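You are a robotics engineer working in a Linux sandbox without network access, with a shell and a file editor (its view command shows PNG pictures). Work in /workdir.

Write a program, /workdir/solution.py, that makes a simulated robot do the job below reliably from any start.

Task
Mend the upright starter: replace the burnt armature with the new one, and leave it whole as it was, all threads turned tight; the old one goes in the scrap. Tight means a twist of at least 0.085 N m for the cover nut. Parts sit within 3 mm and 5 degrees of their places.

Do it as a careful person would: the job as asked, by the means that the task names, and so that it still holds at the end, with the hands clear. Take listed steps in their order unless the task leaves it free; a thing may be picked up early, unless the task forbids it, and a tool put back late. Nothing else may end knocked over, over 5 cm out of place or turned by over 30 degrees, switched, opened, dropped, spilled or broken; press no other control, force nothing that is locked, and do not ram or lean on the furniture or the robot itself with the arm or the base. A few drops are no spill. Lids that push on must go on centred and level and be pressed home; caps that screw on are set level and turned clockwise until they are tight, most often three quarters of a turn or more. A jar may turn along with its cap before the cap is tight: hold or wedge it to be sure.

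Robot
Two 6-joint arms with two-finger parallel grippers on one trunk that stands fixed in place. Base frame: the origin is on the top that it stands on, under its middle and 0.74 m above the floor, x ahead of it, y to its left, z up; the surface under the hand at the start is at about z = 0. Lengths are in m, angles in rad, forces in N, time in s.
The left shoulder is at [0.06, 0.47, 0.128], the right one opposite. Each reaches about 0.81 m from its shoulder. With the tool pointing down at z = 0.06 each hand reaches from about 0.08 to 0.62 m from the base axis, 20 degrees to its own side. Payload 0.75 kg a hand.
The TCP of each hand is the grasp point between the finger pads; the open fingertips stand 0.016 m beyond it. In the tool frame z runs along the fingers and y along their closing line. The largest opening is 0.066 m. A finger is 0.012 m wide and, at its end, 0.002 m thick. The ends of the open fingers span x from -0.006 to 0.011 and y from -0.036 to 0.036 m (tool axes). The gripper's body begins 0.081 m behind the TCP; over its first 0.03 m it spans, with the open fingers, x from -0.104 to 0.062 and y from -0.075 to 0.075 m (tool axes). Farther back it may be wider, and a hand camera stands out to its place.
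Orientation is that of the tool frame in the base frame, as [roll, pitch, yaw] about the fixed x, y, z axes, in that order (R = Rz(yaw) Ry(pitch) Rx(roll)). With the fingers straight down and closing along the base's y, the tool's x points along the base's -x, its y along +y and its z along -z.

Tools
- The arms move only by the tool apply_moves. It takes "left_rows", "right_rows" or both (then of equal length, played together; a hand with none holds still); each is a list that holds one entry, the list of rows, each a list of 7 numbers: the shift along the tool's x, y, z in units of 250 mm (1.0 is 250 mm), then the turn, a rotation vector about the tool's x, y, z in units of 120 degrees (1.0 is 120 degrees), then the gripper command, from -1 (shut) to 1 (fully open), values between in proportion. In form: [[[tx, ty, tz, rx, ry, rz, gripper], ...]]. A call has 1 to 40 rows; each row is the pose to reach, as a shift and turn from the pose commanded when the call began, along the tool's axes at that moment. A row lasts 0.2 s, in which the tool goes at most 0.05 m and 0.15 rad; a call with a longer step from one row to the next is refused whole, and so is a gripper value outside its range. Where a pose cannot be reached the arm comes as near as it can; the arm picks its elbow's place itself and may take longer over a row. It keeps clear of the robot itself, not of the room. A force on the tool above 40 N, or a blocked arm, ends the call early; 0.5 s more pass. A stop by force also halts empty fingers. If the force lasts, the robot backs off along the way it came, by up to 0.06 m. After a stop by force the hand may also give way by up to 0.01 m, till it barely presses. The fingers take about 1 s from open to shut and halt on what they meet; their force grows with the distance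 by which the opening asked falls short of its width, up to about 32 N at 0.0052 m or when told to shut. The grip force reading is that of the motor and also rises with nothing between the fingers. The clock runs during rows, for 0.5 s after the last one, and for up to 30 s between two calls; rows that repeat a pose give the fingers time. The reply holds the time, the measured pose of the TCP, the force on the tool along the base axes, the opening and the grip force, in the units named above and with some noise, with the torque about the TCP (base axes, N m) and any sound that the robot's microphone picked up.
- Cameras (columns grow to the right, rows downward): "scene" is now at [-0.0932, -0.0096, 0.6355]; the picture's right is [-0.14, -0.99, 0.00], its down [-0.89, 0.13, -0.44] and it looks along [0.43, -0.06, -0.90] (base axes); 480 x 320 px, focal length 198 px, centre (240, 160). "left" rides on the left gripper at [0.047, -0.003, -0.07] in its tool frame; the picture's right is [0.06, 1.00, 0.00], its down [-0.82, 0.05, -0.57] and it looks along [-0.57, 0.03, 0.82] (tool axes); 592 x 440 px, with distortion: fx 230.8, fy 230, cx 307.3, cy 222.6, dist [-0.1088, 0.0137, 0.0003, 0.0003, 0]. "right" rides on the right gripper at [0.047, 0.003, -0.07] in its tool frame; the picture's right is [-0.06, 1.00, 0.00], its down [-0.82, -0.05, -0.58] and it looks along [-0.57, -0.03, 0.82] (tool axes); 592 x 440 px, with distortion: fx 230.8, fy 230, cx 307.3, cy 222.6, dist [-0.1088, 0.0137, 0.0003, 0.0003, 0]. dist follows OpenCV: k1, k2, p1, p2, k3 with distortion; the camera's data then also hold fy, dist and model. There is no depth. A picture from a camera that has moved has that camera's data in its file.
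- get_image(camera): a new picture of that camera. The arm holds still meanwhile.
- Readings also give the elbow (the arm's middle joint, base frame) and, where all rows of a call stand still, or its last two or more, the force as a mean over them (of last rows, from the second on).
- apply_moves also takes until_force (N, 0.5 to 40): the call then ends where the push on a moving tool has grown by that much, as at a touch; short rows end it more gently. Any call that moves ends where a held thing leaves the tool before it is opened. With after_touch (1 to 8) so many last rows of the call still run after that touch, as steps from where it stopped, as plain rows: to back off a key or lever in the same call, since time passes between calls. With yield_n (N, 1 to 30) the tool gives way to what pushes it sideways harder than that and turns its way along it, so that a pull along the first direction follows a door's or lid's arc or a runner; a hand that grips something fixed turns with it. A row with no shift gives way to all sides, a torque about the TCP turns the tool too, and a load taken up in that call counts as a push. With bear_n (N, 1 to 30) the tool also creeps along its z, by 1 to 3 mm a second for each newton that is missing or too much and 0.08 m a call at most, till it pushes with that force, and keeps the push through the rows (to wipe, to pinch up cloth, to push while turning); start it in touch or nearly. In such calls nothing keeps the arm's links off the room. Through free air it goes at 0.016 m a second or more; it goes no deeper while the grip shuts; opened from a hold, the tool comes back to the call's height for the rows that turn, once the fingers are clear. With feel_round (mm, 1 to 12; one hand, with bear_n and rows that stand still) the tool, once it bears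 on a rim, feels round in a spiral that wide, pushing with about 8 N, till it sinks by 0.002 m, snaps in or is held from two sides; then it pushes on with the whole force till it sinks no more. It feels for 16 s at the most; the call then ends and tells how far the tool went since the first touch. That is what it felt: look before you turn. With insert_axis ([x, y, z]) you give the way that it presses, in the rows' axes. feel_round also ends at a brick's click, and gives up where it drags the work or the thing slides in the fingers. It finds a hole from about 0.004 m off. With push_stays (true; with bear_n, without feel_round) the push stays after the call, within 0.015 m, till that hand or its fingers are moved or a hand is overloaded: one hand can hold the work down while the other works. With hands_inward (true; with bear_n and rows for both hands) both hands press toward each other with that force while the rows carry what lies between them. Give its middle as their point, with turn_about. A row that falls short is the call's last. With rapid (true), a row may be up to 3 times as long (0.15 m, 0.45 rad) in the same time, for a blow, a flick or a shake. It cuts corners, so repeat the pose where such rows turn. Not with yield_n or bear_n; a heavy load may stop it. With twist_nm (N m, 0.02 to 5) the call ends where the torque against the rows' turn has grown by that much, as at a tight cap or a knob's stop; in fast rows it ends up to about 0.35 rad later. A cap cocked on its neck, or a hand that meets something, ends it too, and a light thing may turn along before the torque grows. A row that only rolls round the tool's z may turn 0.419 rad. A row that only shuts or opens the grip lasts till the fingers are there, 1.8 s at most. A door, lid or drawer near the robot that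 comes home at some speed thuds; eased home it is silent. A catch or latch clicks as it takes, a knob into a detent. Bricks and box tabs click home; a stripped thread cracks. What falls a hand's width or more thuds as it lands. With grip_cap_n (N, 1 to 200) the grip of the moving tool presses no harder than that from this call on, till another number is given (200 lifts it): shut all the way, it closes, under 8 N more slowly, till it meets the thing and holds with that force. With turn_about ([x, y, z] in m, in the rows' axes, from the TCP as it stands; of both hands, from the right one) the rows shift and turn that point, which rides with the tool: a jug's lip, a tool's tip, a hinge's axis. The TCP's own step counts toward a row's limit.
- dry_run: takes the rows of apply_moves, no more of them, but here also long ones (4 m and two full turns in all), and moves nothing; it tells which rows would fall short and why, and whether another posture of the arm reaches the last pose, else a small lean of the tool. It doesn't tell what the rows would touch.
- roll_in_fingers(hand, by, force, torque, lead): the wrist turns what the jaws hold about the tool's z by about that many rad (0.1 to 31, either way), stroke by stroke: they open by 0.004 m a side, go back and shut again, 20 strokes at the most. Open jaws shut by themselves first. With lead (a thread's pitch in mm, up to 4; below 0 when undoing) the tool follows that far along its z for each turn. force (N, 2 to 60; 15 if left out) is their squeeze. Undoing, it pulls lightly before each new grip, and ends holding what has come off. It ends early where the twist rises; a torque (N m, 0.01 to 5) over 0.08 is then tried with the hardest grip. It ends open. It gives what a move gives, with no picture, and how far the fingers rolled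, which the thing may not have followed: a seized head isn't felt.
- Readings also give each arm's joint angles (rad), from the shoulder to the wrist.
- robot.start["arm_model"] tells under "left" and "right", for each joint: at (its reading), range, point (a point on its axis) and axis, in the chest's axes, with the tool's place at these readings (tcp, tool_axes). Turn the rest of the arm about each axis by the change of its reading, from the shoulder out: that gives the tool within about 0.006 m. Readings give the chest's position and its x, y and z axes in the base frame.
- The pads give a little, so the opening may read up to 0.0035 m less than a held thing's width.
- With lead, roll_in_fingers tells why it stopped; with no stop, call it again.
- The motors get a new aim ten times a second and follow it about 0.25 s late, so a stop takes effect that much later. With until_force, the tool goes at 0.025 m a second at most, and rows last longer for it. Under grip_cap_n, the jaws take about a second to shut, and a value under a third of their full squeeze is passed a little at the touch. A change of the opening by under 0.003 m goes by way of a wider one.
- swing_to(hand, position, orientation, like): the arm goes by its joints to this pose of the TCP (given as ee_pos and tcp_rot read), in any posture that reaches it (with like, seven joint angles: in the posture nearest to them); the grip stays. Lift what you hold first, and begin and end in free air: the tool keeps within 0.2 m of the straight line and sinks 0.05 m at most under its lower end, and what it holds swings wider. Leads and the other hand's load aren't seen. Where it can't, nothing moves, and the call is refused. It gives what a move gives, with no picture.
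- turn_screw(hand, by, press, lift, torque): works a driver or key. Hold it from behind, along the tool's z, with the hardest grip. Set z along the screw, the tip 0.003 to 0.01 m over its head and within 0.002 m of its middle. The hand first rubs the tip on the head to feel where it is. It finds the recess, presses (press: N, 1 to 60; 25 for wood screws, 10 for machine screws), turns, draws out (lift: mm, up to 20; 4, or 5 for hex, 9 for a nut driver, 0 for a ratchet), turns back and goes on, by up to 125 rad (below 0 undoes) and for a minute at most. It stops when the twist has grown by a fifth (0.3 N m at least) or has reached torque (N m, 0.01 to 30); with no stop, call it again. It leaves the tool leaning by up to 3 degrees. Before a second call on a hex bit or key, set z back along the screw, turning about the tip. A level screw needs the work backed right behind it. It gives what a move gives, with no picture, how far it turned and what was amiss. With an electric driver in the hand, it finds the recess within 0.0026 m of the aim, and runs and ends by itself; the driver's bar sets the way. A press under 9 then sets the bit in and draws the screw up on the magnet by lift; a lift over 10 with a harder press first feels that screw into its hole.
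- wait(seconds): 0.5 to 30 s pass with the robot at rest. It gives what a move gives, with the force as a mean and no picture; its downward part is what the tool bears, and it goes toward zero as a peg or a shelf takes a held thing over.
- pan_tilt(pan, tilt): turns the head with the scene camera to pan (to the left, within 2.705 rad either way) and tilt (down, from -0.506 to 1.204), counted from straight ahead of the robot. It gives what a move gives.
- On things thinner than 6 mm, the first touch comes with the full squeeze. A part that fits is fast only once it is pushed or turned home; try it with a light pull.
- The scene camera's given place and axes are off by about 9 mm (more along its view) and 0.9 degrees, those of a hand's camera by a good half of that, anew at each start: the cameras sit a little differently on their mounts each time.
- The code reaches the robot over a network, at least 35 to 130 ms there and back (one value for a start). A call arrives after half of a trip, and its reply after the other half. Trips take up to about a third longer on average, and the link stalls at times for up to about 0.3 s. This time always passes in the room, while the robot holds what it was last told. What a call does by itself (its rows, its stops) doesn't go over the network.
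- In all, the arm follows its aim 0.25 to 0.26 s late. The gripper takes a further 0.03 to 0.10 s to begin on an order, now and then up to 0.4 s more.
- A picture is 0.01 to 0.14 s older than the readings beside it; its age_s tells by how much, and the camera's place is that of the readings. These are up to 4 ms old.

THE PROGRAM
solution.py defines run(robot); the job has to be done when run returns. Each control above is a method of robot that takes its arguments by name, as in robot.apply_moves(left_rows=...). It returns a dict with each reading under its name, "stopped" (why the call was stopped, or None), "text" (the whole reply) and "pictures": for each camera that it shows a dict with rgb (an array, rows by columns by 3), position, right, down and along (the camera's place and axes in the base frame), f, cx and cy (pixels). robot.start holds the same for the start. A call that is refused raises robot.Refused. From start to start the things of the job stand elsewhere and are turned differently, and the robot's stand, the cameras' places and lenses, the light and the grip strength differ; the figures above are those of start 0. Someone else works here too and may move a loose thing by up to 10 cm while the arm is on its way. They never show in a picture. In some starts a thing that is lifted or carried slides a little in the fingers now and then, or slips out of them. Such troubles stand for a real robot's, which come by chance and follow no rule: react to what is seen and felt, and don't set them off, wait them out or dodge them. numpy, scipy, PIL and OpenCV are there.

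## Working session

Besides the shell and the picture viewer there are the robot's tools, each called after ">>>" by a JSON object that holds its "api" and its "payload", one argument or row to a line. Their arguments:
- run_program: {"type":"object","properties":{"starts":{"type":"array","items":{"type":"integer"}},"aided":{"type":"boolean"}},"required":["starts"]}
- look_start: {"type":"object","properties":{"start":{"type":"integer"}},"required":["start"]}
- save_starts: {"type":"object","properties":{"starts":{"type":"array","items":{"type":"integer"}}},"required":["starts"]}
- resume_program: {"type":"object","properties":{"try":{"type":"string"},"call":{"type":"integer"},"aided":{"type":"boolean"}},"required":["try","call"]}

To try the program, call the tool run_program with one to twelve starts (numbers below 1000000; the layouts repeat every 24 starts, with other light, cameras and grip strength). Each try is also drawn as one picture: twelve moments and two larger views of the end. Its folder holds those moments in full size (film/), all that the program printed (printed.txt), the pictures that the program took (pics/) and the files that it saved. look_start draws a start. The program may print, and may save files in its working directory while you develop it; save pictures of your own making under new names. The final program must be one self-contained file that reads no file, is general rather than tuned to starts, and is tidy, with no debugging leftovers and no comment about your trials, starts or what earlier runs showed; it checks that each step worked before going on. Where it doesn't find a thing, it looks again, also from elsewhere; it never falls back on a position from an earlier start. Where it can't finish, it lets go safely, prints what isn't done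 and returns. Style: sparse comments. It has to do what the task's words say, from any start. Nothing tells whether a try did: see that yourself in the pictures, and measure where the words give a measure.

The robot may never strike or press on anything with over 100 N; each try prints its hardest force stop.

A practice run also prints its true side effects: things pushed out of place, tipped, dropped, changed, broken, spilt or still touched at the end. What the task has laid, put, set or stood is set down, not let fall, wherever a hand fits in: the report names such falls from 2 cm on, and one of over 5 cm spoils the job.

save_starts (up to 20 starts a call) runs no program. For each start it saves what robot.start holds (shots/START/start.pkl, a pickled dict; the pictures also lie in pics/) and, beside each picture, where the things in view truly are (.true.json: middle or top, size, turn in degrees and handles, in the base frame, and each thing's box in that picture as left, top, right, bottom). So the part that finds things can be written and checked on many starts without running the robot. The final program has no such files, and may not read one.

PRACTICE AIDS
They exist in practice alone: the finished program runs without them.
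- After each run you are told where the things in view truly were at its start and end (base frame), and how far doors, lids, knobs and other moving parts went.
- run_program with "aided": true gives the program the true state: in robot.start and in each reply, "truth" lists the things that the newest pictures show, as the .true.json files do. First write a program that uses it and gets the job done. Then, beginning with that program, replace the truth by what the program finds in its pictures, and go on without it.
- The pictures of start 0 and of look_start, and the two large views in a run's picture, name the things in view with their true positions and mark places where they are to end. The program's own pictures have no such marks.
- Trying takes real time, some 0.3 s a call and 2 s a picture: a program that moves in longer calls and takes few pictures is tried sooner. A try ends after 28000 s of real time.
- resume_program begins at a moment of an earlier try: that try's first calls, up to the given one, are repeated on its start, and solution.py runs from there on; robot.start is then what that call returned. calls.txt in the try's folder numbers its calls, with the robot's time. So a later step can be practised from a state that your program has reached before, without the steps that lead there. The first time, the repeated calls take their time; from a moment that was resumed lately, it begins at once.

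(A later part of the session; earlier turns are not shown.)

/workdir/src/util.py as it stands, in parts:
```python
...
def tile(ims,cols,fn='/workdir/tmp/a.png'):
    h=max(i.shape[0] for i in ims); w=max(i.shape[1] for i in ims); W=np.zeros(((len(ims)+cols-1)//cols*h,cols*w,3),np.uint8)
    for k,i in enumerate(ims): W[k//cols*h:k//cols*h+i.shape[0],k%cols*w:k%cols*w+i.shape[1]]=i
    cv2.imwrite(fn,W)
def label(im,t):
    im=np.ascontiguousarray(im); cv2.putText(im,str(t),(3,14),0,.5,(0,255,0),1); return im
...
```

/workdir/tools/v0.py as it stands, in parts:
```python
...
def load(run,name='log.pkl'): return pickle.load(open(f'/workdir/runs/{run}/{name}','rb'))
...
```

```bash
cd /workdir/src; cat d_arm.py
```

```text
# ---------------------------------------------------------------- arms

LOW = np.array([-3.054, -1.815, 0.45, -3.054, 0.2, -3.054]) + 0.04
HIGH = np.array([3.054, 1.221, 3.106, 3.054, 2.199, 3.054]) - 0.04
UPPER, FORE, HAND = np.array([0.05955, 0, 0.3]), 0.3, 0.19974
OPEN, TIP = 0.066, 0.016
PARK = np.array([0.1, -0.3, 1.4, 0, 1.9, 0])
MOUNTS = {"left": pose((0.04725, -0.0028, -0.0701), rot(np.array([-28.10, -26.46, 83.65]) * DEG)),
          "right": pose((0.04725, 0.00285, -0.0701), rot(np.array([-26.87, -28.54, 90.21]) * DEG))}

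# What the readings don't tell of an arm, as standard deviations: joint zeros, camera mount,
# shoulder's place, bending under its weight, and what is left at the present posture.
ERRORS = np.r_[[0.9 * DEG] * 3, [3 * DEG] * 3, [5 * MM] * 3, [0.6 * DEG] * 3, [3 * MM] * 3,
               0.0004, 0.005, [0.4 * MM] * 3, [0.1 * DEG] * 3]
ZEROS, MOUNT, SHOULDER, BENDING, LOCAL = slice(0, 6), slice(6, 12), slice(12, 15), slice(15, 17), slice(17, 23)


class Belief:
    """Kalman filter over the starter's place and the errors of both arms."""

    def __init__(self):
        self.x = np.zeros(3 + 2 * len(ERRORS))
        self.P = np.diag(np.r_[1, 1, 1, ERRORS, ERRORS] ** 2)

    def starter(self):
        return pose((self.x[0], self.x[1], 0), rot(self.x[2] * Z))

    def place_starter(self, T, shift, turn):
        self.x[:3] = T[0, 3], T[1, 3], heading(T[:3, 0])
        self.P[:3], self.P[:, :3] = 0, 0
        self.P[:3, :3] = np.diag([shift, shift, turn]) ** 2

    def linearise(self, predict, states):
        T = predict()
        H = np.zeros((6, len(self.x)))
        for i in states:
            self.x[i] += 1e-5
            H[:, i] = gap(T, predict()) / 1e-5
            self.x[i] -= 1e-5
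        return T, H

    def learn(self, H, prior, innovation, posterior):
        K = self.P @ H.T @ np.linalg.inv(prior)
        self.x += K @ innovation
        self.P -= K @ (prior - posterior) @ K.T


class Arm:
    def __init__(self, job, side):
        self.job, self.side = job, side
        self.sign = -1 if side == "left" else 1
        self.shoulder = np.array([0.06, -0.47 * self.sign, 0.128])
        self.states = 3 + np.arange(len(ERRORS)) + len(ERRORS) * (side == "right")
        self.q = None
        self.read(job.robot.start)
        self.command = self.chain(self.q)[0]
        self.grip = OPEN
        self.held = None
        # Each joint stops short of its command by bias +- band, after the way it came.
        self.friction = np.array([np.zeros(6), [7, 10, 9, 2.5, 2, 6]]).T * 1e-3
        self.doubt = np.tile(np.diag([4e-3, 2e-3]) ** 2, (6, 1, 1))

    def chain(self, q):
        """Nominal tool pose, Jacobian and the torques of the arm's weight."""
        s = self.sign
        R, p = np.eye(3), self.shoulder
        axes, points = [], []
        for angle, axis, link in zip(q, (s * Z, Y, Y, s * Z, Y, s * Z), (0 * Z, UPPER, FORE * Z, 0 * Z, 0 * Z, HAND * Z)):
            axes.append(R @ axis)
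            points.append(p)
            R = R @ rot(angle * axis)
            p = p + R @ link
        axes, points = np.array(axes), np.array(points)
        weight = np.zeros(6)
        for mass, at, n in ((0.8, 0.2 * points[1] + 0.8 * points[2], 2), (0.75, 0.45 * points[2] + 0.55 * points[3], 3),
                            (0.85, points[3] + R @ [-0.005, 0, 0.075], 5)):
            lever = at - points[:n]
            weight[:n] += 9.81 * mass * (axes[:n, 1] * lever[:, 0] - axes[:n, 0] * lever[:, 1])
        return pose(p, R), np.vstack([np.cross(axes, p - points).T, axes.T]), weight

    def nominal_joints(self, T):
        d = T[:3, 3] - HAND * T[:3, 2] - self.shoulder
        upper, slant = norm(UPPER), np.arctan2(UPPER[0], UPPER[2])
        bend = np.arccos(np.clip((d @ d - upper ** 2 - FORE ** 2) / (2 * upper * FORE), -1, 1))
        q2 = np.arctan2(norm(d[:2]), d[2]) - np.arctan2(FORE * np.sin(bend), upper + FORE * np.cos(bend)) - slant
        W = (rot(heading(d) * Z) @ rot((q2 + bend + slant) * Y)).T @ T[:3, :3]
        return np.array([self.sign * heading(d), q2, bend + slant, self.sign * heading(W[:, 2]),
                         np.arccos(W[2, 2].clip(-1, 1)), self.sign * np.arctan2(W[2, 1], -W[2, 0])])

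    def tool(self, q=None):
        """Where the tool truly is at these readings."""
        q = self.q if q is None else q
        e = self.job.belief.x[self.states]
        bending = (e[BENDING] + [0.0004, 0.007]).repeat(3) * self.chain(q)[2]
        return nudge(pose(e[SHOULDER]) @ self.chain(q + e[ZEROS] + bending)[0], e[LOCAL])

    def mount(self):
        return nudge(MOUNTS[self.side], self.job.belief.x[self.states[MOUNT]])

    def joints(self, T):
        """The readings at which the tool is truly at T."""
        e = self.job.belief.x[self.states]
        q = self.nominal_joints(pose(-e[SHOULDER]) @ nudge(T, -e[LOCAL]))
        q = q - e[ZEROS] - (e[BENDING] + [0.0004, 0.007]).repeat(3) * self.chain(q)[2]
        return wrap(q)

    def reaches(self, *poses, margin=0.0):
        qs = np.array([self.joints(T) for T in poses])
        return (qs > LOW + margin).all() and (qs < HIGH - margin).all() and (abs(np.diff(qs, axis=0)) < 2.5).all()

    def read(self, reply):
        get = lambda key: np.array(reply[f"{self.side}_{key}"], float)
        q = np.delete(get("joint angles"), 2)
        T, J, _ = self.chain(q)
        told = pose(get("ee_pos"), Rotation.from_euler("xyz", get("tcp_rot")).as_matrix())
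        w = np.array([3, 3, 3, 1, 1, 1])
        A = w[:, None] * J
        q += np.linalg.solve(A.T @ A + np.eye(6), A.T @ (w * gap(T, told)))
        if self.q is not None:
            belief, local = self.job.belief, self.states[LOCAL]
            keep = np.exp(-norm((q - self.q) * [1, 1, 1, 1, 1, 0.3]) / 0.6)
            belief.x[local] *= keep
            belief.P[local] *= keep
            belief.P[:, local] *= keep
            belief.P[local, local] += (1 - keep ** 2) * ERRORS[LOCAL] ** 2
        self.q, self.opening, self.force = q, float(get("opening")), get("ft_force")

    def bias(self, q):
        return self.friction[:, 0] - np.array([0, 0.003, 0, 0, 0, 0]) * (self.chain(q)[2] - 5.5)

    def sync(self, q=None):
        """Give the arm an absolute command, which later rows count from."""
        q = self.q if q is None else q
        q = q + self.bias(q)
        self.command = self.chain(q)[0]
        self.job.call("swing_to", hand=self.side, position=self.command[:3, 3].tolist(),
                      orientation=Rotation.from_matrix(self.command[:3, :3]).as_euler("xyz").tolist(),
                      like=np.insert(q, 2, 0).tolist())

    def send(self, commands, **options):
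        """Play commanded joint angles, one to a row. Gives why it was stopped, if it was."""
        poses = []
        for q in commands:
            last, T = poses[-1] if poses else self.command, self.chain(q)[0]
            d = gap(last, T)
            n = int(max(norm(d[:3]) / 0.049, norm(d[3:]) / 0.147)) + 1
            poses += [nudge(last, d * (i + 1) / n) for i in range(n)]
        while poses:
            rows = []
            for T in poses[:40]:
                d = gap(np.eye(4), inv(self.command) @ T)
                if norm(d[3:]) > 2.05:
                    break
                rows.append([*(d[:3] / 0.25).tolist(), *(d[3:] / (120 * DEG)).tolist(), 2 * self.grip / OPEN - 1])
            reply = self.job.call("apply_moves", **{f"{self.side}_rows": [rows]}, **options)
            self.command, poses = poses[len(rows) - 1], poses[len(rows):]
            if reply["stopped"]:
                self.sync()
                return reply["stopped"]

    def follow(self, path, free=True, relax=True, **options):
        """Take the joints along a path, leading each by its friction."""
        start, at = self.q, self.q.copy()
        way, run = np.zeros(6), np.zeros(6)
        commands = []
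        for q in path:
            moving = abs(q - at) > 0.0005
            new = np.where(moving, np.sign(q - at), way)
            run = np.where(new == way, run, 0) + abs(q - at) * moving
            way, at = new, np.where(moving, q, at)
            commands.append(at + self.bias(at) + way * self.friction[:, 1])
        commands += [commands[-1]] * 2 + [at + self.bias(at)] * relax
        stopped = self.send(commands, **options)
        self.job.note(self, start, at, way, run, commands[-2], free)
        if free and not stopped:
            self.adapt(at - self.q, way, run, norm((at - start)[:5]))
        return stopped

    def adapt(self, short, way, run, distance):
        for j in np.flatnonzero(way):
            self.doubt[j] += np.diag([3e-3, 1e-3]) ** 2 * min(distance + 0.03, 1)
            h = np.array([1, way[j]])
            noise = 1e-3 + 2e-3 * min(run[j] / 0.2, 1)
            gain = self.doubt[j] @ h / (h @ self.doubt[j] @ h + noise ** 2)
            self.friction[j] += gain * np.clip(short[j], -0.008, 0.008)
            self.friction[j, 1] = self.friction[j, 1].clip(0.0005, 0.025)
            self.doubt[j] -= np.outer(gain, h @ self.doubt[j])

    def line(self, A, B, step):
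        d = gap(A, B)
        n = int(max(norm(d[:3]) / step, norm(d[3:]) / min(0.12, 10 * step))) + 1
        poses = [nudge(A, d * (i + 1) / n) for i in range(n)]
        if not self.reaches(A, *poses, margin=-0.03):
            raise Trouble(f"the {self.side} arm doesn't reach")
        return [self.joints(T) for T in poses]

    def glide(self, T, step=0.01, **options):
        """Move the tool along a straight line."""
        return self.follow(self.line(self.tool(), T, step), **options)

    def arc(self, a, b):
        """Joint angles from a to b, easing in and out."""
        poses = [self.chain(a + (b - a) * t)[0] for t in np.linspace(0, 1, 9)]
        steps = np.array([gap(A, B) for A, B in zip(poses, poses[1:])])
        n = int(8 * max(norm(steps[:, :3]).max() / 0.04, norm(steps[:, 3:]).max() / 0.125)) + 1
        t = np.cumsum([0.3, 0.7] + [1] * (n - 1) + [0.6, 0.25, 0.1])
        return [a + (b - a) * k for k in t / t[-1]]

    def swing(self, q):
        return self.follow(self.arc(self.q, q))

    def settle(self, T, point=(0, 0, TIP), within=0.3 * MM, height=1 * MM):
        """Bring the tool to T, and this point of it within a fine tolerance."""
        goal = apply(T, point)
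        for _ in range(8):
            now = self.tool()
            miss, twist = goal - apply(now, point), gap(now, T)[3:]
            if abs(miss[2]) > height or norm(miss[:2]) > 2.5 * MM or norm(twist) > 1.2 * DEG:
                self.follow([self.joints(T)])
            elif norm(miss[:2]) > within or abs(twist[2]) > 0.5 * DEG:
                J = self.chain(self.q)[1][:, 3:]
                A = np.vstack([(J[:3] + np.cross(J[3:].T, now[:3, :3] @ point).T)[:2], J[5] * 0.05])
                step = np.linalg.solve(A.T @ A + 1e-5 * np.eye(3), A.T @ np.r_[miss[:2], twist[2] * 0.05])
                self.follow([self.q + np.r_[0, 0, 0, step]])
            else:
                return True
        return False

    def roll(self, angle, step=0.4, **options):
        """Turn the last joint alone, clockwise as the tool sees it."""
        n = int(abs(angle) / step) + 1
        rows = [[0, 0, 0, 0, 0, angle * min(i + 1, n) / n / (120 * DEG), 2 * self.grip / OPEN - 1] for i in range(n + 1)]
        reply = self.job.call("apply_moves", **{f"{self.side}_rows": [rows]}, **options)
        self.command = self.command @ spin(angle)
        if reply["stopped"]:
            self.sync()
        return reply["stopped"]

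    def fingers(self, opening, force=200):
        self.grip = float(opening)
        self.command_still(grip_cap_n=force)

    def command_still(self, rows=2, **options):
        self.job.call("apply_moves", **{f"{self.side}_rows": [[[0] * 6 + [2 * self.grip / OPEN - 1]] * rows]}, **options)

    def look(self):
        picture = self.job.picture(self.side)
        picture.camera = self.tool() @ self.mount()
        picture.block_fingers(self.mount(), self.opening)
        return picture
```

```bash
cd /workdir/src; cat dev_job.py; cat util.py st.py t1.py t2.py
```

```text
import pickle, time
np.set_printoptions(precision=2, suppress=True, linewidth=170)
LOG=[]
def dots(pic,items,name,box=None,s=2):
    im=cv2.resize(pic.rgb,None,fx=s,fy=s,interpolation=cv2.INTER_CUBIC)
    for k,(sh,T) in enumerate(items):
        for u,v in pic.contour(sh,T)[1]: cv2.circle(im,(int(((u+.5)*s-.5)*16),int(((v+.5)*s-.5)*16)),12,[(0,255,0),(255,0,255),(0,255,255),(255,255,0)][k%4],-1,cv2.LINE_AA,4)
    cv2.imwrite(name,im[::-1,::-1,::-1],[cv2.IMWRITE_JPEG_QUALITY,88])
class Job:
    def __init__(self, robot):
        self.robot=robot; self.belief=Belief(); self.arms=[Arm(self,s) for s in ('left','right')]; self.n=0; self.reply=robot.start
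        self.on={}
    def call(self,name,**k):
        r=getattr(self.robot,name)(**k); self.n+=1; self.reply=r
        for a in self.arms: a.read(r)
        LOG.append(('call',self.n,name,k,{a:b for a,b in r.items() if a not in('pictures',)}))
        if r['stopped']: print(self.n,'STOPPED',r['stopped'])
        return r
    def picture(self,cam):
        r=self.robot.get_image(camera=cam); self.n+=1; self.truth=r.get('truth')
        LOG.append(('pic',self.n,cam,{k:v for k,v in r['pictures'][cam].items() if k!='rgb'},r.get('truth'),self.belief.x.copy(),[(a.q.copy(),a.opening) for a in self.arms]))
        return Picture(r['pictures'][cam])
    def note(self,arm,start,at,way,run,cmd,free):
        LOG.append(('move',self.n,arm.side,start,at,way,run,cmd,arm.q.copy(),free,arm.friction.copy()))
    def shape(self):
        return Shape((HOUSING,np.eye(4)),*self.on.values())
    def sight(self,arm,pic=None,draw=False):
        pic=pic or arm.look(); b=self.belief; sh=self.shape()
        T,H=b.linearise(lambda:inv(arm.tool()@arm.mount())@b.starter(),[0,1,2,*arm.states])
        S=H@b.P@H.T+spread(.15*MM,.05*DEG)
        st=seek(pic,sh,T,S*2) if np.trace(S[:3,:3])>(2*MM)**2 else None
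        F,C,share=refine(pic,sh,T,S,st); d=gap(T,F)
        m=d@np.linalg.solve(S,d)
        if share>.3: b.learn(H,S,d,C)
        pic.camera=arm.tool()@arm.mount()
        print(self.n,'sight',arm.side[0],'share %.2f m %.1f'%(share,m),d[:3]*1e3,d[3:]/DEG)
        if draw: dots(pic,[(sh,F)],'s%03d.jpg'%self.n)
        return pic
    def own_fingers(self,arm,pic):
        b=self.belief; T,H=b.linearise(lambda:inv(arm.mount()),arm.states[MOUNT]); S=H@b.P@H.T+spread(.3*MM,.2*DEG)
        bl=pic.blocked; pic.blocked=0*bl; sh=finger_shape(arm.opening); pic.maps={}
        F,C,share=refine(pic,sh,T,S,seek(pic,sh,T,S*2)); d=gap(T,F)
        print(self.n,'fingers share %.2f m %.1f'%(share,d@np.linalg.solve(S,d)),d[:3]*1e3,d[3:]/DEG)
        dots(pic,[(sh,F)],'f%03d.jpg'%self.n); pic.blocked=bl; pic.maps={}
        if share>.5: b.learn(H,S,d,C)
    def say(self,arm,tag,T=None):
        r=self.reply; s=arm.side; now=arm.tool(); loc=inv(self.belief.starter())@now
        e='' if T is None else 'err %s %s'%(gap(T,now)[:3]*1e3,gap(T,now)[3:]/DEG)
        print(self.n,tag,'t',r['t'],'tip',apply(loc,[0,0,TIP])*1e3,e,'F',r[s+'_ft_force'],'T',r[s+'_torque'],'op',arm.opening,'ff',r[s+'_finger_force'],'q6 %.2f'%arm.q[5])
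def hand(p,yaw,pitch=0): return pose(p,rot(yaw*Z)@rot(-pitch*Y)@DOWN)
def calibrate(job,arm):
    c=job.belief.starter()[:3,3]; az=heading(c-arm.shoulder); k=0
    for dy,pitch,roll,up in ((0,0.25,0,.1),(1.3,0,0.3,.07),(2.6,-.3,0,.06),(-.2,0,-.3,.05),(-1.3,.3,0,.06),(-2.6,0,0,.05)):
        R=rot((az+dy)*Z)@rot(-pitch*Y)@rot(roll*X)@DOWN
        for lean in (0,.15,.3,.45,.6):
            R2=rot(-lean*np.cross(Z,[np.cos(az),np.sin(az),0]))@R
            T=pose(c+.157*Z-R2[:,2]*(up+.016),R2)
            if arm.reaches(T,margin=.05): break
        else: continue
        arm.swing(arm.joints(T)); pic=job.sight(arm,draw=k==0); k+=1
        if k==4: job.own_fingers(arm,pic)
    e=job.belief.x[arm.states]; sd=np.sqrt(np.diag(job.belief.P))[arm.states]
    print('zeros',e[ZEROS]/DEG,'mount',e[6:9]*1e3,sd[6:9]*1e3,e[9:12]/DEG,'base',e[SHOULDER]*1e3,'starter',job.belief.x[:3]*[1e3,1e3,1/DEG])
def setup(robot):
    job=Job(robot); t={t['name']:t for t in robot.start['truth']}['starter can']
    job.belief.place_starter(pose(t['centre'],rot(t['yaw']*DEG*Z)),2*MM,1*DEG)
    job.on={'plate':(PLATE,pose(PLATE_Z*MM*Z)),'cover':(COVER,pose(COVER_Z*MM*Z)),-1:(ROUND_NUT,pose(np.array([-STUD_X,0,NUT_Z])*MM)),1:(ROUND_NUT,pose(np.array([STUD_X,0,NUT_Z])*MM))}
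    for a in job.arms: a.sync(); a.swing(PARK)
    return job
def run(robot):
    try: main(robot)
    finally: pickle.dump(LOG,open('log.pkl','wb'))

def flats(job,pic,nut):
    res=[]
    for a in np.arange(0,60,6)*DEG:
        F,C,sh=refine(pic,NUT,inv(pic.camera)@nut@spin(a),turned(spread([.4*MM]*3,[.1*DEG,.1*DEG,2*DEG]),pic.camera[:3,:3].T),widths=(1,.7,.5)); res.append((sh,heading((pic.camera@F)[:3,0])))
    print('flats',np.array(res)[:,0]); return max(res)[1]
def nuts(job): return [(t['centre'],t['yaw'],t['tilt']) for t in job.truth if t['name']=='cover nut']
import base64,zlib
def snapshot(job):
    return dict(n=job.n,x=job.belief.x.copy(),P=job.belief.P.copy(),arms=[(a.friction.copy(),a.doubt.copy(),a.grip,a.command.copy()) for a in job.arms],on=list(job.on))
def restore(robot,text):
    s=pickle.loads(zlib.decompress(base64.b64decode(text))); job=Job(robot); job.n=s['n']; job.belief.x,job.belief.P=s['x'],s['P']
    for a,v in zip(job.arms,s['arms']): a.friction,a.doubt,a.grip,a.command=v
    job.on={k:ON[k] for k in s['on']}; job.extra=s.get('extra'); return job
def mark(job,name,extra=None):
    s=snapshot(job); s['extra']=extra; LOG.append(('mark',job.n,name,s)); print(job.n,'MARK',name)
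ON={'plate':(PLATE,pose(PLATE_Z*MM*Z)),'cover':(COVER,pose(COVER_Z*MM*Z)),-1:(ROUND_NUT,pose(np.array([-STUD_X,0,NUT_Z])*MM)),1:(ROUND_NUT,pose(np.array([STUD_X,0,NUT_Z])*MM))}
def inhand(job,A,pic,shape,H,cov,wide=False,draw=True):
    M=inv(A.mount()); S=turned(cov,M[:3,:3]); T=M@H
    F,C,sh=refine(pic,shape,T,S,seek(pic,shape,T,S) if wide else None); N=A.mount()@F; d=gap(H,N); print(job.n,'inhand %.2f'%sh,d[:3]*1e3,d[3:]/DEG)
    if draw: dots(pic,[(shape,F)],'h%03d.jpg'%job.n,s=3)
    return N
def transit(A,T,z=.21):
    now=A.tool()
    if now[2,3]<z-.005: A.glide(raised(now,z-now[2,3]),step=.03)
    A.swing(A.joints(raised(T,max(z-T[2,3],0))))
    if T[2,3]<z-.005: A.glide(T,step=.03)
def tr(job,name): return [(t['centre'],t['yaw'],t['tilt'],t['size']) for t in job.truth if name in t['name']]
def stroke(A,angle,rise,**options):
    def row(a,z,g): return [0,0,-z/.25,0,0,a/(120*DEG),2*g/OPEN-1]
    n=int(abs(angle)/.41)+1
    rows=[row(0,0,0)]+[row(angle*(i+1)/n,0,0) for i in range(n)]+[row(angle,0,0),row(angle,0,.021)]+[row(angle*(n-1-i)/n,0,.021) for i in range(n)]+[row(0,rise,.021)]
    A.job.call('apply_moves',**{A.side+'_rows':[rows]},**options); A.command=A.command@pose(-rise*Z); A.grip=.021

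ON['armature']=(ARMATURE,pose(ARMATURE_Z*MM*Z))
def put(job,A,T,tag,opening):
    transit(A,raised(T,.008),z=T[2,3]+.19); A.glide(raised(T,-.002),step=.003,free=False); job.say(A,tag,T); A.fingers(opening); A.glide(raised(A.tool(),.03)); A.look()
import sys,glob,pickle,os,cv2,numpy as np
sys.path.insert(0,'/workdir')
def rundir(r): return sorted(glob.glob(f'/workdir/runs/{r}*'))[0]
def log(r): return pickle.load(open(rundir(r)+'/log.pkl','rb'))
def pics(r):
    P=[e for e in log(r) if e[0]=='pic']; F=[f for f in sorted(glob.glob(rundir(r)+'/pics/*.png'),key=lambda f:int(os.path.basename(f).split('_')[0])) if not os.path.basename(f).startswith('000')]
    F=F[len(F)-len(P):]
    return {e[1]:(f,e) for e,f in zip(P,F)}
def data(f,e): d=dict(e[3]); d['rgb']=cv2.imread(f)[...,::-1].copy(); return d
def tile(ims,cols,fn='/workdir/tmp/a.png'):
    h=max(i.shape[0] for i in ims); w=max(i.shape[1] for i in ims); W=np.zeros(((len(ims)+cols-1)//cols*h,cols*w,3),np.uint8)
    for k,i in enumerate(ims): W[k//cols*h:k//cols*h+i.shape[0],k%cols*w:k%cols*w+i.shape[1]]=i
    cv2.imwrite(fn,W)
def label(im,t):
    im=np.ascontiguousarray(im); cv2.putText(im,str(t),(3,14),0,.5,(0,255,0),1); return im
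if __name__=='__main__':
    # util.py run cols scale crop|- n n n ...
    if os.path.exists('/workdir/tmp/a.png'): os.remove('/workdir/tmp/a.png')
    r,cols,s,c=sys.argv[1:5]; P=pics(r); ims=[]
    for n in (sys.argv[5:] or P):
        f,e=P[int(n)]; im=cv2.imread(f)
        if c!='-': x0,y0,x1,y1=map(int,c.split(',')); im=im[y0:y1,x0:x1]
        im=cv2.resize(im,None,fx=float(s),fy=float(s),interpolation=cv2.INTER_CUBIC if float(s)>1 else cv2.INTER_AREA)
        ims.append(label(im if e[2]=='scene' else im[::-1,::-1],n))
    tile(ims,int(cols))
from util import *
import base64,zlib
r,name=sys.argv[1:3]; s=[e for e in log(r) if e[0]=='mark' and e[2]==name][-1][3]
open('/workdir/src/state.py','w').write('STATE="%s"\n'%base64.b64encode(zlib.compress(pickle.dumps(s))).decode()); print('call',s['n'])
from util import *
from solution import *
class Rb: pass
def replay(r):
    L=log(r); rb=Rb(); rb.start=[e for e in L if e[0]=='call'][0][4]; job=Job(rb); P=pics(r)
    job.on={'plate':(PLATE,pose(PLATE_Z*MM*Z)),'cover':(COVER,pose(COVER_Z*MM*Z)),-1:(ROUND_NUT,pose(np.array([-STUD_X,0,NUT_Z])*MM)),1:(ROUND_NUT,pose(np.array([STUD_X,0,NUT_Z])*MM))}
    def at(n):
        f,e=P[n]; job.belief.x=e[5].copy(); job.n=n
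        for a,(q,o) in zip(job.arms,e[6]): a.q=q; a.opening=o
        job.picture=lambda cam:Picture(data(f,e)); A=job.arms[e[2]=='right']; return A,A.look()
    return job,at
if __name__=='__main__':
  job,at=replay('006')
  for n in (15,17,22,30,32):
    A,pic=at(n); T=inv(pic.camera)@job.belief.starter(); T,C,sh=refine(pic,job.shape(),T,spread(1*MM,.3*DEG))
    for k in(-1,1):
      out=[]
      for r in (5.8,6.1,6.35,6.6,6.9):
        row=[]
        for a in (0,30):
            s=Shape(); s.prism(circle(r,0,6)[:,:2],1.3,14,edges='t',pitch=1.2); N=T@pose(np.array([k*35,0,145])*MM)@spin(a*DEG)
            F,C,sh=refine(pic,s,N,spread(.3*MM,.1*DEG),widths=(1,.7,.5)); P,uv,nr=pic.contour(s,F)
            if len(P)<6: continue
            o,st=pic.ridges(uv,nr,2); row.append((st*np.exp(-.5*(o/.5)**2)).max(1).mean())
        out.append(row)
      print(n,k,np.array(out).T.ravel())
from t1 import *
def rect(pic,T,u,v,o,ur,vr,s=8):
    a=np.arange(ur[0],ur[1],1/s); b=np.arange(vr[1],vr[0],-1/s); P=(np.array(o)+a[None,:,None]*u+b[:,None,None]*v)*MM
    im=cv2.remap(pic.rgb[...,::-1].copy(),pic.project(apply(T,P)).astype(np.float32),None,cv2.INTER_CUBIC); im=(255*(im/255)**.75).astype(np.uint8)
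    for x in range(-100,130,10):
        X_=int((x-ur[0])*s); Y_=int((vr[1]-x)*s); cv2.putText(im,str(x),(X_+2,10),0,.35,(0,255,0)); cv2.putText(im,str(x),(0,Y_-2),0,.35,(0,255,0))
    for x in range(-100,130,5):
        for y in range(-100,170,5): cv2.circle(im,(int((x-ur[0])*s),int((vr[1]-y)*s)),1+(x%10==0 and y%10==0),(0,255,0),-1)
    return im
if __name__=='__main__':
  job,at=replay('009'); job.on={'plate':ON['plate']}; ims=[]
  for n,z in((215,126),(217,126),(217,117)):
    A,pic=at(n); T=inv(pic.camera)@job.belief.starter(); T,C,sh=refine(pic,job.shape(),T,spread(1*MM,.3*DEG)); ims.append(rect(pic,T,X,Y,(0,0,z),(-45,45),(-30,30),5.5))
  L=pickle.load(open('/workdir/runs/004_start0/log.pkl','rb')); pic=Picture(L[-1][1]['pictures']['left'])
  s=Shape(); s.cylinder(4.5,0,30,edges='bs',pitch=2); s.cylinder(18,42,75,edges='s',pitch=2); s.cylinder(11,84,103,edges='ts',pitch=2); s.cylinder(4,103,114,edges='ts',pitch=2)
  W=pose((.35,.058,.018),rot(80*DEG*Z)@rot(np.pi/2*Y)); best=[]
  for f in (0,np.pi):
    T=inv(pic.camera)@W@pose(R=rot(f*X))@pose(-.057*Z); S=spread(8*MM,3*DEG); F=seek(pic,s,T,S); F,C,sh=refine(pic,s,T,S,F); best.append((sh,F)); print(sh)
  F=max(best,key=lambda b:b[0])[1]; e=inv(F)[:3,3]; e[2]=0; e/=norm(e)
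  tile([np.hstack(ims),rect(pic,F,Z,np.cross(e,Z),(0,0,0),(-8,122),(-24,24),11)],1)
```

```bash
cd /workdir/src; cat e3.py e4.py e5.py e6.py; cat ../tools/lay.py; python ../tools/lay.py | head -60; ls ../shots/0 ../shots/0/pics; cat ../shots/0/pics/000_scene.true.json | head -150
```

```text
def main(robot):
    job=restore(robot,STATE); A=job.arms[0]; A.sync(); k=-1
    pic=job.sight(A,draw=True)
    H=inhand(job,A,pic,NUT,pose((0,0,TIP+.003),DOWN),spread([.8*MM,.3*MM,1*MM],[1*DEG,3*DEG,1*DEG]))
    S=job.belief.starter(); top=apply(S,np.array([k*STUD_X,0,STUD_TOP])*MM); az=heading(top-A.shoulder)
    def at(d,z,yaw): return pose(top+np.r_[d,z]*MM,rot(yaw*Z))@inv(H)
    def tell(tag): print(job.n,tag,'nut',(apply(A.tool()@H,[0,0,0])-top)*1e3,'F',A.force,'T',job.reply['left_torque'],'op',A.opening,'ff',job.reply['left_finger_force'])
    yaw=az+2.6
    for d in ([0,0],[.8,0],[0,.8],[-1.4,0],[0,-1.4],[2,0],[0,2]):
        A.glide(at(d,3,yaw),step=.004); A.settle(at(d,3,yaw),within=.5*MM); tell('above %s'%d)
        A.glide(at(d,-3,yaw),step=.001,free=False,relax=False); tell('   down')
        A.glide(raised(A.tool(),.008),step=.003,free=False)
    pic=job.sight(A); H=inhand(job,A,pic,NUT,H,spread([.5*MM,.3*MM,.5*MM],[1*DEG,3*DEG,1*DEG])); d=[0,0]
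    A.glide(at(d,3,yaw),step=.004); A.settle(at(d,3,yaw),within=.5*MM); tell('above')
    A.glide(at(d,-9,yaw),step=.001,free=False,relax=False); tell('   down'); A.look(); print(nuts(job))
    lag=lambda:gap(A.chain(A.q)[0],A.command)[5]*1e3
    for i in range(10):
        if i: A.fingers(0)
        q=A.q[5]; st=A.roll(5*np.pi/3,twist_nm=.08); tell('rolled %.2f lag %.1f'%(q-A.q[5],lag()))
        if st: break
        A.fingers(.022); A.roll(-5*np.pi/3); A.send([A.nominal_joints(raised(A.command,-.0006))])
        if i%3==0: A.look(); print(nuts(job))
    print(job.reply['text'][-200:]); A.look(); print(nuts(job))
    for i in range(16):
        A.roll(4*DEG); tell('more q6 %.1f lag %.1f'%(A.q[5]/DEG,lag()))
        if 'sound' in job.reply['text']: print(job.reply['text'][-200:])
        if i%4==3: A.look(); print(nuts(job))
def put(job,A,T,tag,opening):
    transit(A,raised(T,.008),z=T[2,3]+.19); A.glide(raised(T,-.001),step=.003,free=False); job.say(A,tag,T); A.fingers(opening); A.glide(raised(A.tool(),.03)); A.look()
def main(robot):
    job=restore(robot,STATE); A=job.arms[0]; A.sync(); k=1
    H=pose((0,0,TIP+.003),DOWN)
    put(job,A,pose((.36,.29,0),rot(-.5*Z))@inv(H),'nut put',.024); print(nuts(job))
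    S=job.belief.starter(); nut=S@pose(np.array([k*STUD_X,0,NUT_Z])*MM); az=heading(nut[:3,3]-A.shoulder)
    T=hand(nut[:3,3]+Z*(.014+.006+TIP),az-2.6); transit(A,T)
    pic=job.sight(A); S=job.belief.starter(); nut=S@pose(np.array([k*STUD_X,0,NUT_Z])*MM)
    yaw=az-2.45+wrap(flats(job,pic,nut)-az+2.45,np.pi/3)
    T=hand(nut[:3,3]+Z*(.003+TIP),yaw); A.glide(T,step=.004); A.settle(T,within=.8*MM); job.say(A,'settled',T)
    for i in range(7): stroke(A,-5*np.pi/3,.00066); job.say(A,'stroke',T)
    A.fingers(0); A.roll(-5*np.pi/3); U=A.tool(); A.glide(raised(U,.004),free=False); job.say(A,'pulled',U); del job.on[1]
    put(job,A,pose((.36,.24,0),rot(-.5*Z))@inv(H),'nut put',.024); print(nuts(job)); A.fingers(OPEN)
    mark(job,'nuts off')
    S=job.belief.starter(); T=S@hand((0,0,.124+TIP),0); transit(A,raised(T,.035)); job.sight(A,draw=True)
    S=job.belief.starter(); T=S@hand((0,0,.124+TIP),0); A.glide(T); A.settle(T,within=.8*MM); A.fingers(0); job.say(A,'cover gripped',T); A.look()
    U=A.tool(); H=inv(U)@S@pose(COVER_Z*MM*Z); del job.on['cover']
    for z in (.01,.03,.05): A.glide(raised(U,z),step=.004,free=False); job.say(A,'lift',raised(U,z))
    pic=A.look(); print(tr(job,'cover')[:1],tr(job,'brush'),tr(job,'armature')); H=inhand(job,A,pic,COVER,H,spread(1*MM,2*DEG))
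    put(job,A,pose((.23,.285,0),rot(-1.2*Z))@inv(H),'cover put',OPEN); print(tr(job,'end cover'))
    mark(job,'cover off')
    for yaw,pitch,z in ((0,0,.17),(1.57,0,.17),(.8,.5,.16),(0,.7,.15)):
        T=S@hand((0,0,z+TIP),yaw,pitch); A.swing(A.joints(raised(T,.01))) if z<.17 or yaw else transit(A,T); job.sight(A,draw=True)
    print(tr(job,'brush'),tr(job,'armature')); mark(job,'looked')
def main(robot):
    job=restore(robot,STATE); A=job.arms[0]; job.on['armature']=ON['armature']; A.fingers(.056)
    S=job.belief.starter(); T=S@hand((.003,0,.119+TIP),0); A.swing(A.joints(raised(T,.05))); job.sight(A,draw=True)
    S=job.belief.starter(); T=S@hand((.003,0,.119+TIP),0); A.glide(raised(T,.012)); A.glide(T,step=.004); A.settle(T,within=.8*MM); A.fingers(0); job.say(A,'plate gripped',T); A.look()
    U=A.tool(); H=inv(U)@S@pose(PLATE_Z*MM*Z); del job.on['plate']
    for z in (.01,.03,.055): A.glide(raised(U,z),step=.004,free=False); job.say(A,'lift',raised(U,z))
    pic=A.look(); print(tr(job,'brush'),tr(job,'burnt'),tr(job,'can')); H=inhand(job,A,pic,PLATE,H,spread(1*MM,2*DEG))
    put(job,A,pose((.12,.25,.004),rot(-1.3*Z))@inv(H),'plate put',.056); print(tr(job,'brush'))
    A.fingers(.04); T=S@hand((.003,0,.119+TIP),0); transit(A,raised(T,.04)); job.sight(A,draw=True); mark(job,'plate off')
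    A.glide(T,step=.006); A.settle(T,within=.8*MM); A.fingers(0); job.say(A,'arm gripped',T); A.look()
    U=A.tool(); H=inv(U)@S@pose(ARMATURE_Z*MM*Z); del job.on['armature']
    for z in (.01,.04,.095): A.glide(raised(U,z),step=.006,free=False); job.say(A,'lift',raised(U,z))
    print(job.call('wait',seconds=1.5)['left_mean force']); A.look(); print(tr(job,'burnt'),tr(job,'can'))
    A.glide(S@pose((0,.06,0))@inv(S)@raised(U,.1),step=.02); job.sight(A,draw=True); A.glide(S@pose((.045,.06,0))@inv(S)@raised(U,.1),step=.02); job.sight(A,draw=True)
    def tell(tag): print(job.n,tag,'tip',(inv(S)@A.tool()@H)[:3,3]*1e3,'F',A.force,'T',job.reply['left_torque'],'op',A.opening)
    at=lambda d,z,tilt=0:S@pose(np.r_[d,z+ARMATURE_Z]*MM,rot(tilt*DEG*X))@inv(H)
    A.glide(at([0,0],100),step=.02)
    for d,tilt in (([0,0],0),([2.5,0],0),([0,0],3),([0,4],0)):
        A.glide(at(d,65,tilt),step=.01,free=False); tell('above %s %s'%(d,tilt))
        for z in (40,20,-2): A.glide(at(d,z,tilt),step=.005,free=False,relax=False); tell('   down %d'%z)
        A.glide(raised(A.tool(),.06),step=.01,free=False)
    A.glide(at([0,0],-2),step=.006,free=False); tell('home'); A.fingers(.045); A.glide(raised(A.tool(),.06)); A.look(); print(tr(job,'burnt'),tr(job,'can')); mark(job,'old back')
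    u=np.array([np.cos(260*DEG),np.sin(260*DEG),0]); c=np.array([.35,.058,.0182]); W=pose(c-.057*u,np.c_[np.cross(Z,u),Z,u]); yaw=260*DEG
    for p,pitch in ((c+.05*Z,.0),(c+.04*Z+.04*u,0)):
        transit(A,hand(p+.016*Z,yaw,pitch)); pic=A.look(); T=inv(pic.camera)@W; C=turned(spread([3*MM,3*MM,1*MM],[.5*DEG,.5*DEG,3*DEG]),pic.camera[:3,:3].T)
        F,C,sh=refine(pic,ARMATURE,T,C,seek(pic,ARMATURE,T,C)); W=pic.camera@F; print('armature',sh,W[:3,3],W[:3,2]); dots(pic,[(ARMATURE,F)],'a%d.jpg'%job.n)
    g=apply(W,[0,0,.097]); T=hand(g+(TIP-.007)*Z+.003*u,heading(W[:3,2])); A.glide(T,step=.006); A.settle(T,within=.8*MM); mark(job,'at new',(W,T))
    A.fingers(0,force=5); job.say(A,'new gripped',T); A.look()
    for a in (20,45,70,90):
        A.glide(pose(.097*(np.sin(a*DEG)*Z*.85+(np.cos(a*DEG)-1)*u))@T,step=.008,free=False); A.look(); print(a,tr(job,'new'),A.opening,job.reply['left_finger_force'])
    A.glide(raised(A.tool(),.02)); job.call('wait',seconds=2); A.look(); print(tr(job,'new'))
    A.fingers(0); A.look(); print(tr(job,'new'),A.opening); mark(job,'hung')
def main(robot):
    job=restore(robot,STATE); A=job.arms[0]; job.on['armature']=ON['armature']; A.fingers(.056)
    S=job.belief.starter(); T=S@hand((.003,0,.119+TIP),0); A.swing(A.joints(raised(T,.05))); job.sight(A)
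    S=job.belief.starter(); T=S@hand((.003,0,.118+TIP),0); A.glide(raised(T,.012)); A.glide(T,step=.004); A.settle(T,within=.8*MM); A.fingers(0); job.say(A,'plate gripped',T)
    U=A.tool(); H=inv(U)@S@pose(PLATE_Z*MM*Z); del job.on['plate']
    def check(tag):
        pic=A.look(); print(tag,'t',job.reply['t'],A.opening,A.force,end=' '); inhand(job,A,pic,PLATE,H,spread(2*MM,2*DEG),wide=True,draw=False)
    check('start'); job.call('wait',seconds=4); check('waited')
    for z in (.003,.008,.015,.03,.055): A.glide(raised(U,z),step=.004,free=False); check('lift %g'%z)
    for i in range(3): job.call('wait',seconds=3); check('waited')
    T=pose((.12,.25,.004),rot(-1.3*Z))@inv(H); transit(A,raised(T,.1)); check('moved'); A.glide(raised(T,.02),step=.02); check('low')
    if A.opening<.02: return
    A.glide(raised(T,-.002),step=.003,free=False); job.say(A,'put',T); A.fingers(.056); A.glide(raised(A.tool(),.03)); A.look(); print(tr(job,'brush'))
    A.fingers(.04); T=S@hand((.003,0,.119+TIP),0); transit(A,raised(T,.04)); job.sight(A,draw=True); mark(job,'plate off')
    A.glide(T,step=.006); A.settle(T,within=.8*MM); A.fingers(0); job.say(A,'arm gripped',T); A.look()
    if not .017<A.opening<.023: return
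    U=A.tool(); H=inv(U)@S@pose(ARMATURE_Z*MM*Z); del job.on['armature']
    for z in (.01,.04,.095): A.glide(raised(U,z),step=.006,free=False); job.say(A,'lift',raised(U,z))
    A.look(); print(tr(job,'burnt'),tr(job,'can'))
    A.glide(S@pose((.04,.04,0))@inv(S)@raised(U,.135),step=.02); job.sight(A,draw=True); A.glide(S@pose((.04,.0,0))@inv(S)@raised(U,.135),step=.02); job.sight(A,draw=True)
    def tell(tag): print(job.n,tag,'tip',(inv(S)@A.tool()@H)[:3,3]*1e3,'F',A.force,'T',job.reply['left_torque'],'op',A.opening)
    at=lambda d,z,tilt=0:S@pose(np.r_[d,z+ARMATURE_Z]*MM,rot(tilt*DEG*X))@inv(H)
    A.glide(at([0,0],130),step=.02); mark(job,'old out',H)
    for d,tilt in (([0,0],0),([2.5,0],0),([0,0],3),([0,4],0)):
        A.glide(at(d,65,tilt),step=.01,free=False); tell('above %s %s'%(d,tilt))
        for z in (52,42,32,22,10,-2):
            A.glide(at(d,z,tilt),step=.005,free=False,relax=False); tell('   down %d'%z)
            if gap(at(d,z,tilt),A.tool())[2]>.004: break
        A.glide(raised(A.tool(),.02),step=.01,free=False)
import json,glob,pickle
for s in range(24):
    T={}
    for c in ['scene','left','right']:
        for t in json.load(open(f'shots/{s}/pics/000_{c}.true.json'))['things']:
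            T.setdefault(t['name'],[])
            key=(t.get('centre',t.get('top')),t['yaw'],t['size'],t.get('tilt'))
            if key not in T[t['name']]: T[t['name']].append(key)
    st=pickle.load(open(f'shots/{s}/start.pkl','rb'))
    print('==',s,st['left_ee_pos'],st['right_ee_pos'],st['head pan, tilt'],st['chest position'], st['pictures']['scene']['position'])
    for n,v in T.items():
        if n in('starter housing','new armature','armature block','scrap tray','starter leaflet'): print('   ',n,v)
    print('    others:',[(n,v[0][0][:2]) for n,v in T.items() if n not in ('starter housing','new armature','armature block','scrap tray','starter leaflet','starter can','brush plate','starter end cover','cover nut','scrap')])
../shots/0:
pics
start.pkl

../shots/0/pics:
000_left.json
000_left.png
000_left.true.json
000_right.json
000_right.png
000_right.true.json
000_scene.json
000_scene.png
000_scene.true.json
{"time_s": 0.0, "things": [{"name": "starter housing", "centre": [0.208, 0.123, 0.079], "size": [0.15, 0.116, 0.157], "yaw": -69.0, "tilt": 0, "foot_top_z": [0.0, 0.157], "box": [163, 136, 217, 189]}, {"name": "starter can", "centre": [0.208, 0.123, 0.086], "size": [0.052, 0.052, 0.056], "yaw": -69.0, "tilt": 0, "foot_top_z": [0.058, 0.114], "box": [175, 149, 195, 165]}, {"name": "new armature", "centre": [0.35, 0.058, 0.018], "size": [0.037, 0.037, 0.114], "yaw": 170.0, "tilt": 90, "foot_top_z": [-0.007, 0.043], "box": [190, 121, 221, 132]}, {"name": "brush plate", "centre": [0.208, 0.123, 0.118], "size": [0.084, 0.052, 0.016], "yaw": -69.0, "tilt": 0, "foot_top_z": [0.11, 0.126], "box": [168, 142, 195, 157]}, {"name": "starter end cover", "centre": [0.208, 0.123, 0.134], "size": [0.084, 0.052, 0.034], "yaw": -69.0, "tilt": 0, "foot_top_z": [0.117, 0.151], "box":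 [166, 137, 194, 157]}, {"name": "cover nut", "centre": [0.196, 0.155, 0.152], "size": [0.014, 0.014, 0.014], "yaw": -69.0, "tilt": 0, "foot_top_z": [0.145, 0.159], "box": [163, 145, 170, 152]}, {"name": "cover nut", "centre": [0.221, 0.09, 0.152], "size": [0.014, 0.014, 0.014], "yaw": -69.0, "tilt": 0, "foot_top_z": [0.145, 0.159]}, {"name": "scrap", "top": [0.275, -0.336, 0.004], "size": [0.154, 0.104], "yaw": -81.0}, {"name": "armature block", "centre": [0.193, -0.132, 0.02], "size": [0.124, 0.072, 0.04], "yaw": -69.0, "tilt": 0, "foot_top_z": [0.0, 0.04], "box": [243, 142, 284, 176]}, {"name": "starter leaflet", "centre": [0.48, 0.024, 0.133], "size": [0.42, 0.193, 0.265], "yaw": -89.0, "tilt": 0, "foot_top_z": [0.0, 0.265], "box": [129, 19, 269, 127]}, {"name": "pressure plate", "centre": [0.363, 0.435, 0.032], "size": [0.109, 0.109, 0.023], "yaw": -80.0, "tilt": 0, "foot_top_z": [0.02, 0.043], "box": [83, 122, 116, 148]}, {"name": "steel plate", "centre": [0.223, 0.435, 0.021], "size": [0.109, 0.109, 0.002], "yaw": -94.0, "tilt": 0, "foot_top_z": [0.02, 0.022], "box": [75, 156, 111, 187]}, {"name": "scrap tray", "centre": [0.275, -0.336, 0.018], "size": [0.16, 0.11, 0.035], "yaw": -81.0, "tilt": 0, "foot_top_z": [0.0, 0.035], "box": [289, 112, 343, 150]}, {"name": "ribbed plate rest", "centre": [0.293, 0.505, 0.01], "size": [0.276, 0.276, 0.02], "yaw": -90.0, "tilt": 0, "foot_top_z": [0.0, 0.02], "box": [25, 120, 124, 200]}]}Traceback (most recent call last):
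  File "/workdir/src/../tools/lay.py", line 5, in <module>
    for t in json.load(open(f'shots/{s}/pics/000_{c}.true.json'))['things']:
                       ~~~~^^^^^^^^^^^^^^^^^^^^^^^^^^^^^^^^^^^^^
FileNotFoundError: [Errno 2] No such file or directory: 'shots/0/pics/000_scene.true.json'
```

View /workdir/start0/pics/000_scene.png

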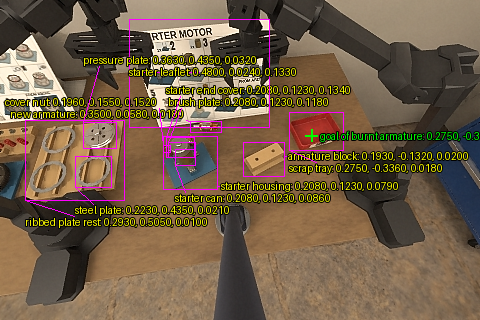

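```bash
cd /workdir; cat > tools/lay2.py <<'E'
import json,pickle,numpy as np
def things(s):
    T={}
    for c in ['scene','left','right']:
        for t in json.load(open(f'/workdir/shots/{s}/pics/000_{c}.true.json'))['things']:
            T.setdefault(t['name'],t)
    return T
if __name__=='__main__':
  for s in range(24):
    T=things(s); f=lambda n:'%s %6.0f'%(' '.join('%6.3f'%v for v in T[n]['centre'][:2]),T[n]['yaw']) if n in T else ' '*20
    print('%2d'%s,'|'.join(f(n) for n in('starter housing','new armature','armature block','scrap tray','starter leaflet','ribbed plate rest')))
E
python tools/lay2.py; python - <<'E'
import sys; sys.path.insert(0,'/workdir/tools')
from lay2 import *
names={}
for s in range(24):
    for n,t in things(s).items(): names.setdefault(n,[]).append(t.get('centre',t.get('top'))+t['size'])
for n,v in names.items():
    v=np.array(v); print(n,len(v),v.min(0),v.max(0))
E
```

```text
 0  0.208  0.123    -69| 0.350  0.058    170| 0.193 -0.132    -69| 0.275 -0.336    -81| 0.480  0.024    -89| 0.293  0.505    -90
 1  0.340 -0.010    -75| 0.137 -0.053     46| 0.220 -0.192   -107| 0.246 -0.384    -78|                    | 0.343  0.455    -90
 2  0.313  0.008   -101| 0.144 -0.057    138| 0.331 -0.171    -79| 0.139 -0.241    -79| 0.573 -0.004    -78|                    
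 3  0.334  0.027    -90| 0.124 -0.129    168| 0.340 -0.139    -90| 0.207 -0.302   -110| 0.592 -0.116   -102|                    
 4  0.331 -0.016    -89| 0.212 -0.016    159| 0.184 -0.183    -79| 0.373 -0.351    -73| 0.621  0.001    -89|                    
 5  0.200  0.008    -91| 0.070 -0.127    109| 0.226 -0.160    -95| 0.280 -0.367    -66|                    | 0.293  0.405    -90
 6  0.348  0.058   -113| 0.436 -0.093    154| 0.238 -0.171    -81| 0.274 -0.356   -120| 0.560 -0.133    -87|                    
 7  0.345 -0.008    -79| 0.169  0.087   -149| 0.217 -0.112    -94| 0.350 -0.311   -121| 0.598  0.047    -97|                    
 8  0.218  0.111   -132| 0.222 -0.056     88| 0.380 -0.095   -102| 0.296 -0.318   -112| 0.602 -0.006   -100| 0.343  0.455    -90
 9  0.187  0.029    -61| 0.365  0.074    -66| 0.173 -0.174    -80| 0.244 -0.400    -88| 0.579 -0.057    -78|                    
10  0.197  0.046    -62| 0.347 -0.092      5| 0.220 -0.142    -88| 0.229 -0.356    -71| 0.493 -0.054    -89|                    
11  0.319  0.060    -91| 0.149 -0.003    -76| 0.304 -0.189   -104| 0.143 -0.264    -83| 0.556  0.089    -89| 0.343  0.455    -90
12  0.215  0.090   -100| 0.353 -0.032     29| 0.195 -0.136    -65| 0.223 -0.332    -79| 0.592 -0.063    -79|                    
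13  0.344  0.095    -85| 0.361 -0.039    165| 0.321 -0.156   -113| 0.302 -0.337    -79| 0.577  0.050    -99| 0.343  0.455    -90
14  0.227  0.045    -48| 0.389 -0.171    178| 0.248 -0.156    -73| 0.360 -0.378   -115| 0.573  0.077    -87|                    
15  0.322  0.080   -135| 0.111  0.075   -127| 0.217 -0.106    -87| 0.190 -0.332    -69| 0.569  0.050    -91|                    
16  0.189  0.048    -86| 0.372 -0.090   -172| 0.221 -0.193    -94| 0.275 -0.366    -82| 0.585  0.021    -95|                    
17  0.301  0.003   -115| 0.396 -0.156    149| 0.285 -0.175   -108| 0.386 -0.370    -94|                    | 0.343  0.455    -90
18  0.376  0.069   -133| 0.215 -0.084     14| 0.330 -0.230   -107| 0.165 -0.272   -105| 0.608  0.033    -87| 0.343  0.405    -90
19  0.159  0.103   -118| 0.191 -0.070    173| 0.298 -0.149    -88| 0.262 -0.358    -84| 0.496 -0.076   -103|                    
20  0.266  0.113   -169| 0.311 -0.093    -28| 0.231 -0.093   -124| 0.287 -0.336    -87| 0.551  0.038    -99|                    
21  0.369  0.105   -134| 0.117 -0.125   -137| 0.272 -0.114    -96| 0.299 -0.353    -71| 0.599  0.070    -94| 0.343  0.505    -90
22  0.194  0.120   -158| 0.344 -0.028   -167| 0.237 -0.077    -62| 0.279 -0.325    -94| 0.534  0.024    -88| 0.293  0.505    -90
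23  0.269  0.114   -108| 0.118 -0.044     53| 0.330 -0.064    -93| 0.360 -0.294    -86| 0.562  0.083    -89| 0.343  0.455    -90
starter housing 24 [ 0.159 -0.016  0.079  0.15   0.116  0.157] [0.376 0.123 0.079 0.15  0.116 0.157]
starter can 24 [ 0.159 -0.016  0.086  0.052  0.052  0.056] [0.376 0.123 0.086 0.052 0.052 0.056]
new armature 24 [ 0.07  -0.171  0.018  0.037  0.037  0.114] [0.436 0.087 0.018 0.037 0.037 0.114]
brush plate 24 [ 0.159 -0.016  0.118  0.084  0.052  0.016] [0.376 0.123 0.118 0.084 0.052 0.016]
starter end cover 24 [ 0.159 -0.016  0.134  0.084  0.052  0.034] [0.376 0.123 0.134 0.084 0.052 0.034]
cover nut 23 [0.17  0.019 0.152 0.014 0.014 0.014] [0.4   0.155 0.152 0.014 0.014 0.014]
scrap 24 [ 0.139 -0.4    0.004  0.154  0.104] [ 0.386 -0.241  0.004  0.154  0.104]
armature block 24 [ 0.173 -0.23   0.02   0.124  0.072  0.04 ] [ 0.38  -0.064  0.02   0.124  0.072  0.04 ]
starter leaflet 21 [ 0.48  -0.133  0.133  0.42   0.193  0.265] [0.621 0.089 0.133 0.42  0.193 0.265]
pressure plate 23 [0.363 0.335 0.032 0.109 0.109 0.023] [0.413 0.435 0.032 0.109 0.109 0.023]
steel plate 23 [0.223 0.335 0.021 0.109 0.109 0.002] [0.413 0.525 0.021 0.109 0.109 0.002]
scrap tray 24 [ 0.139 -0.4    0.018  0.16   0.11   0.035] [ 0.386 -0.241  0.018  0.16   0.11   0.035]
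ribbed plate rest 11 [0.293 0.405 0.01  0.276 0.276 0.02 ] [0.343 0.505 0.01  0.276 0.276 0.02 ]
spring and bolt board 3 [0.382 0.66  0.013 0.168 0.1   0.026] [0.432 0.71  0.013 0.168 0.1   0.026]
clutch leaflet 1 [0.579 0.66  0.133 0.42  0.193 0.265] [0.579 0.66  0.133 0.42  0.193 0.265]
clutch basket 1 [0.228 0.66  0.048 0.164 0.144 0.096] [0.228 0.66  0.048 0.164 0.144 0.096]
```

```bash
cd /workdir; python - <<'E'
import sys; sys.path.insert(0,'src')
from util import *
ims=[label(cv2.imread(f'/workdir/shots/{s}/pics/000_scene.png')[0:260,40:440],s) for s in range(24)]
tile(ims,4)
E
```

```text
(no output)
```

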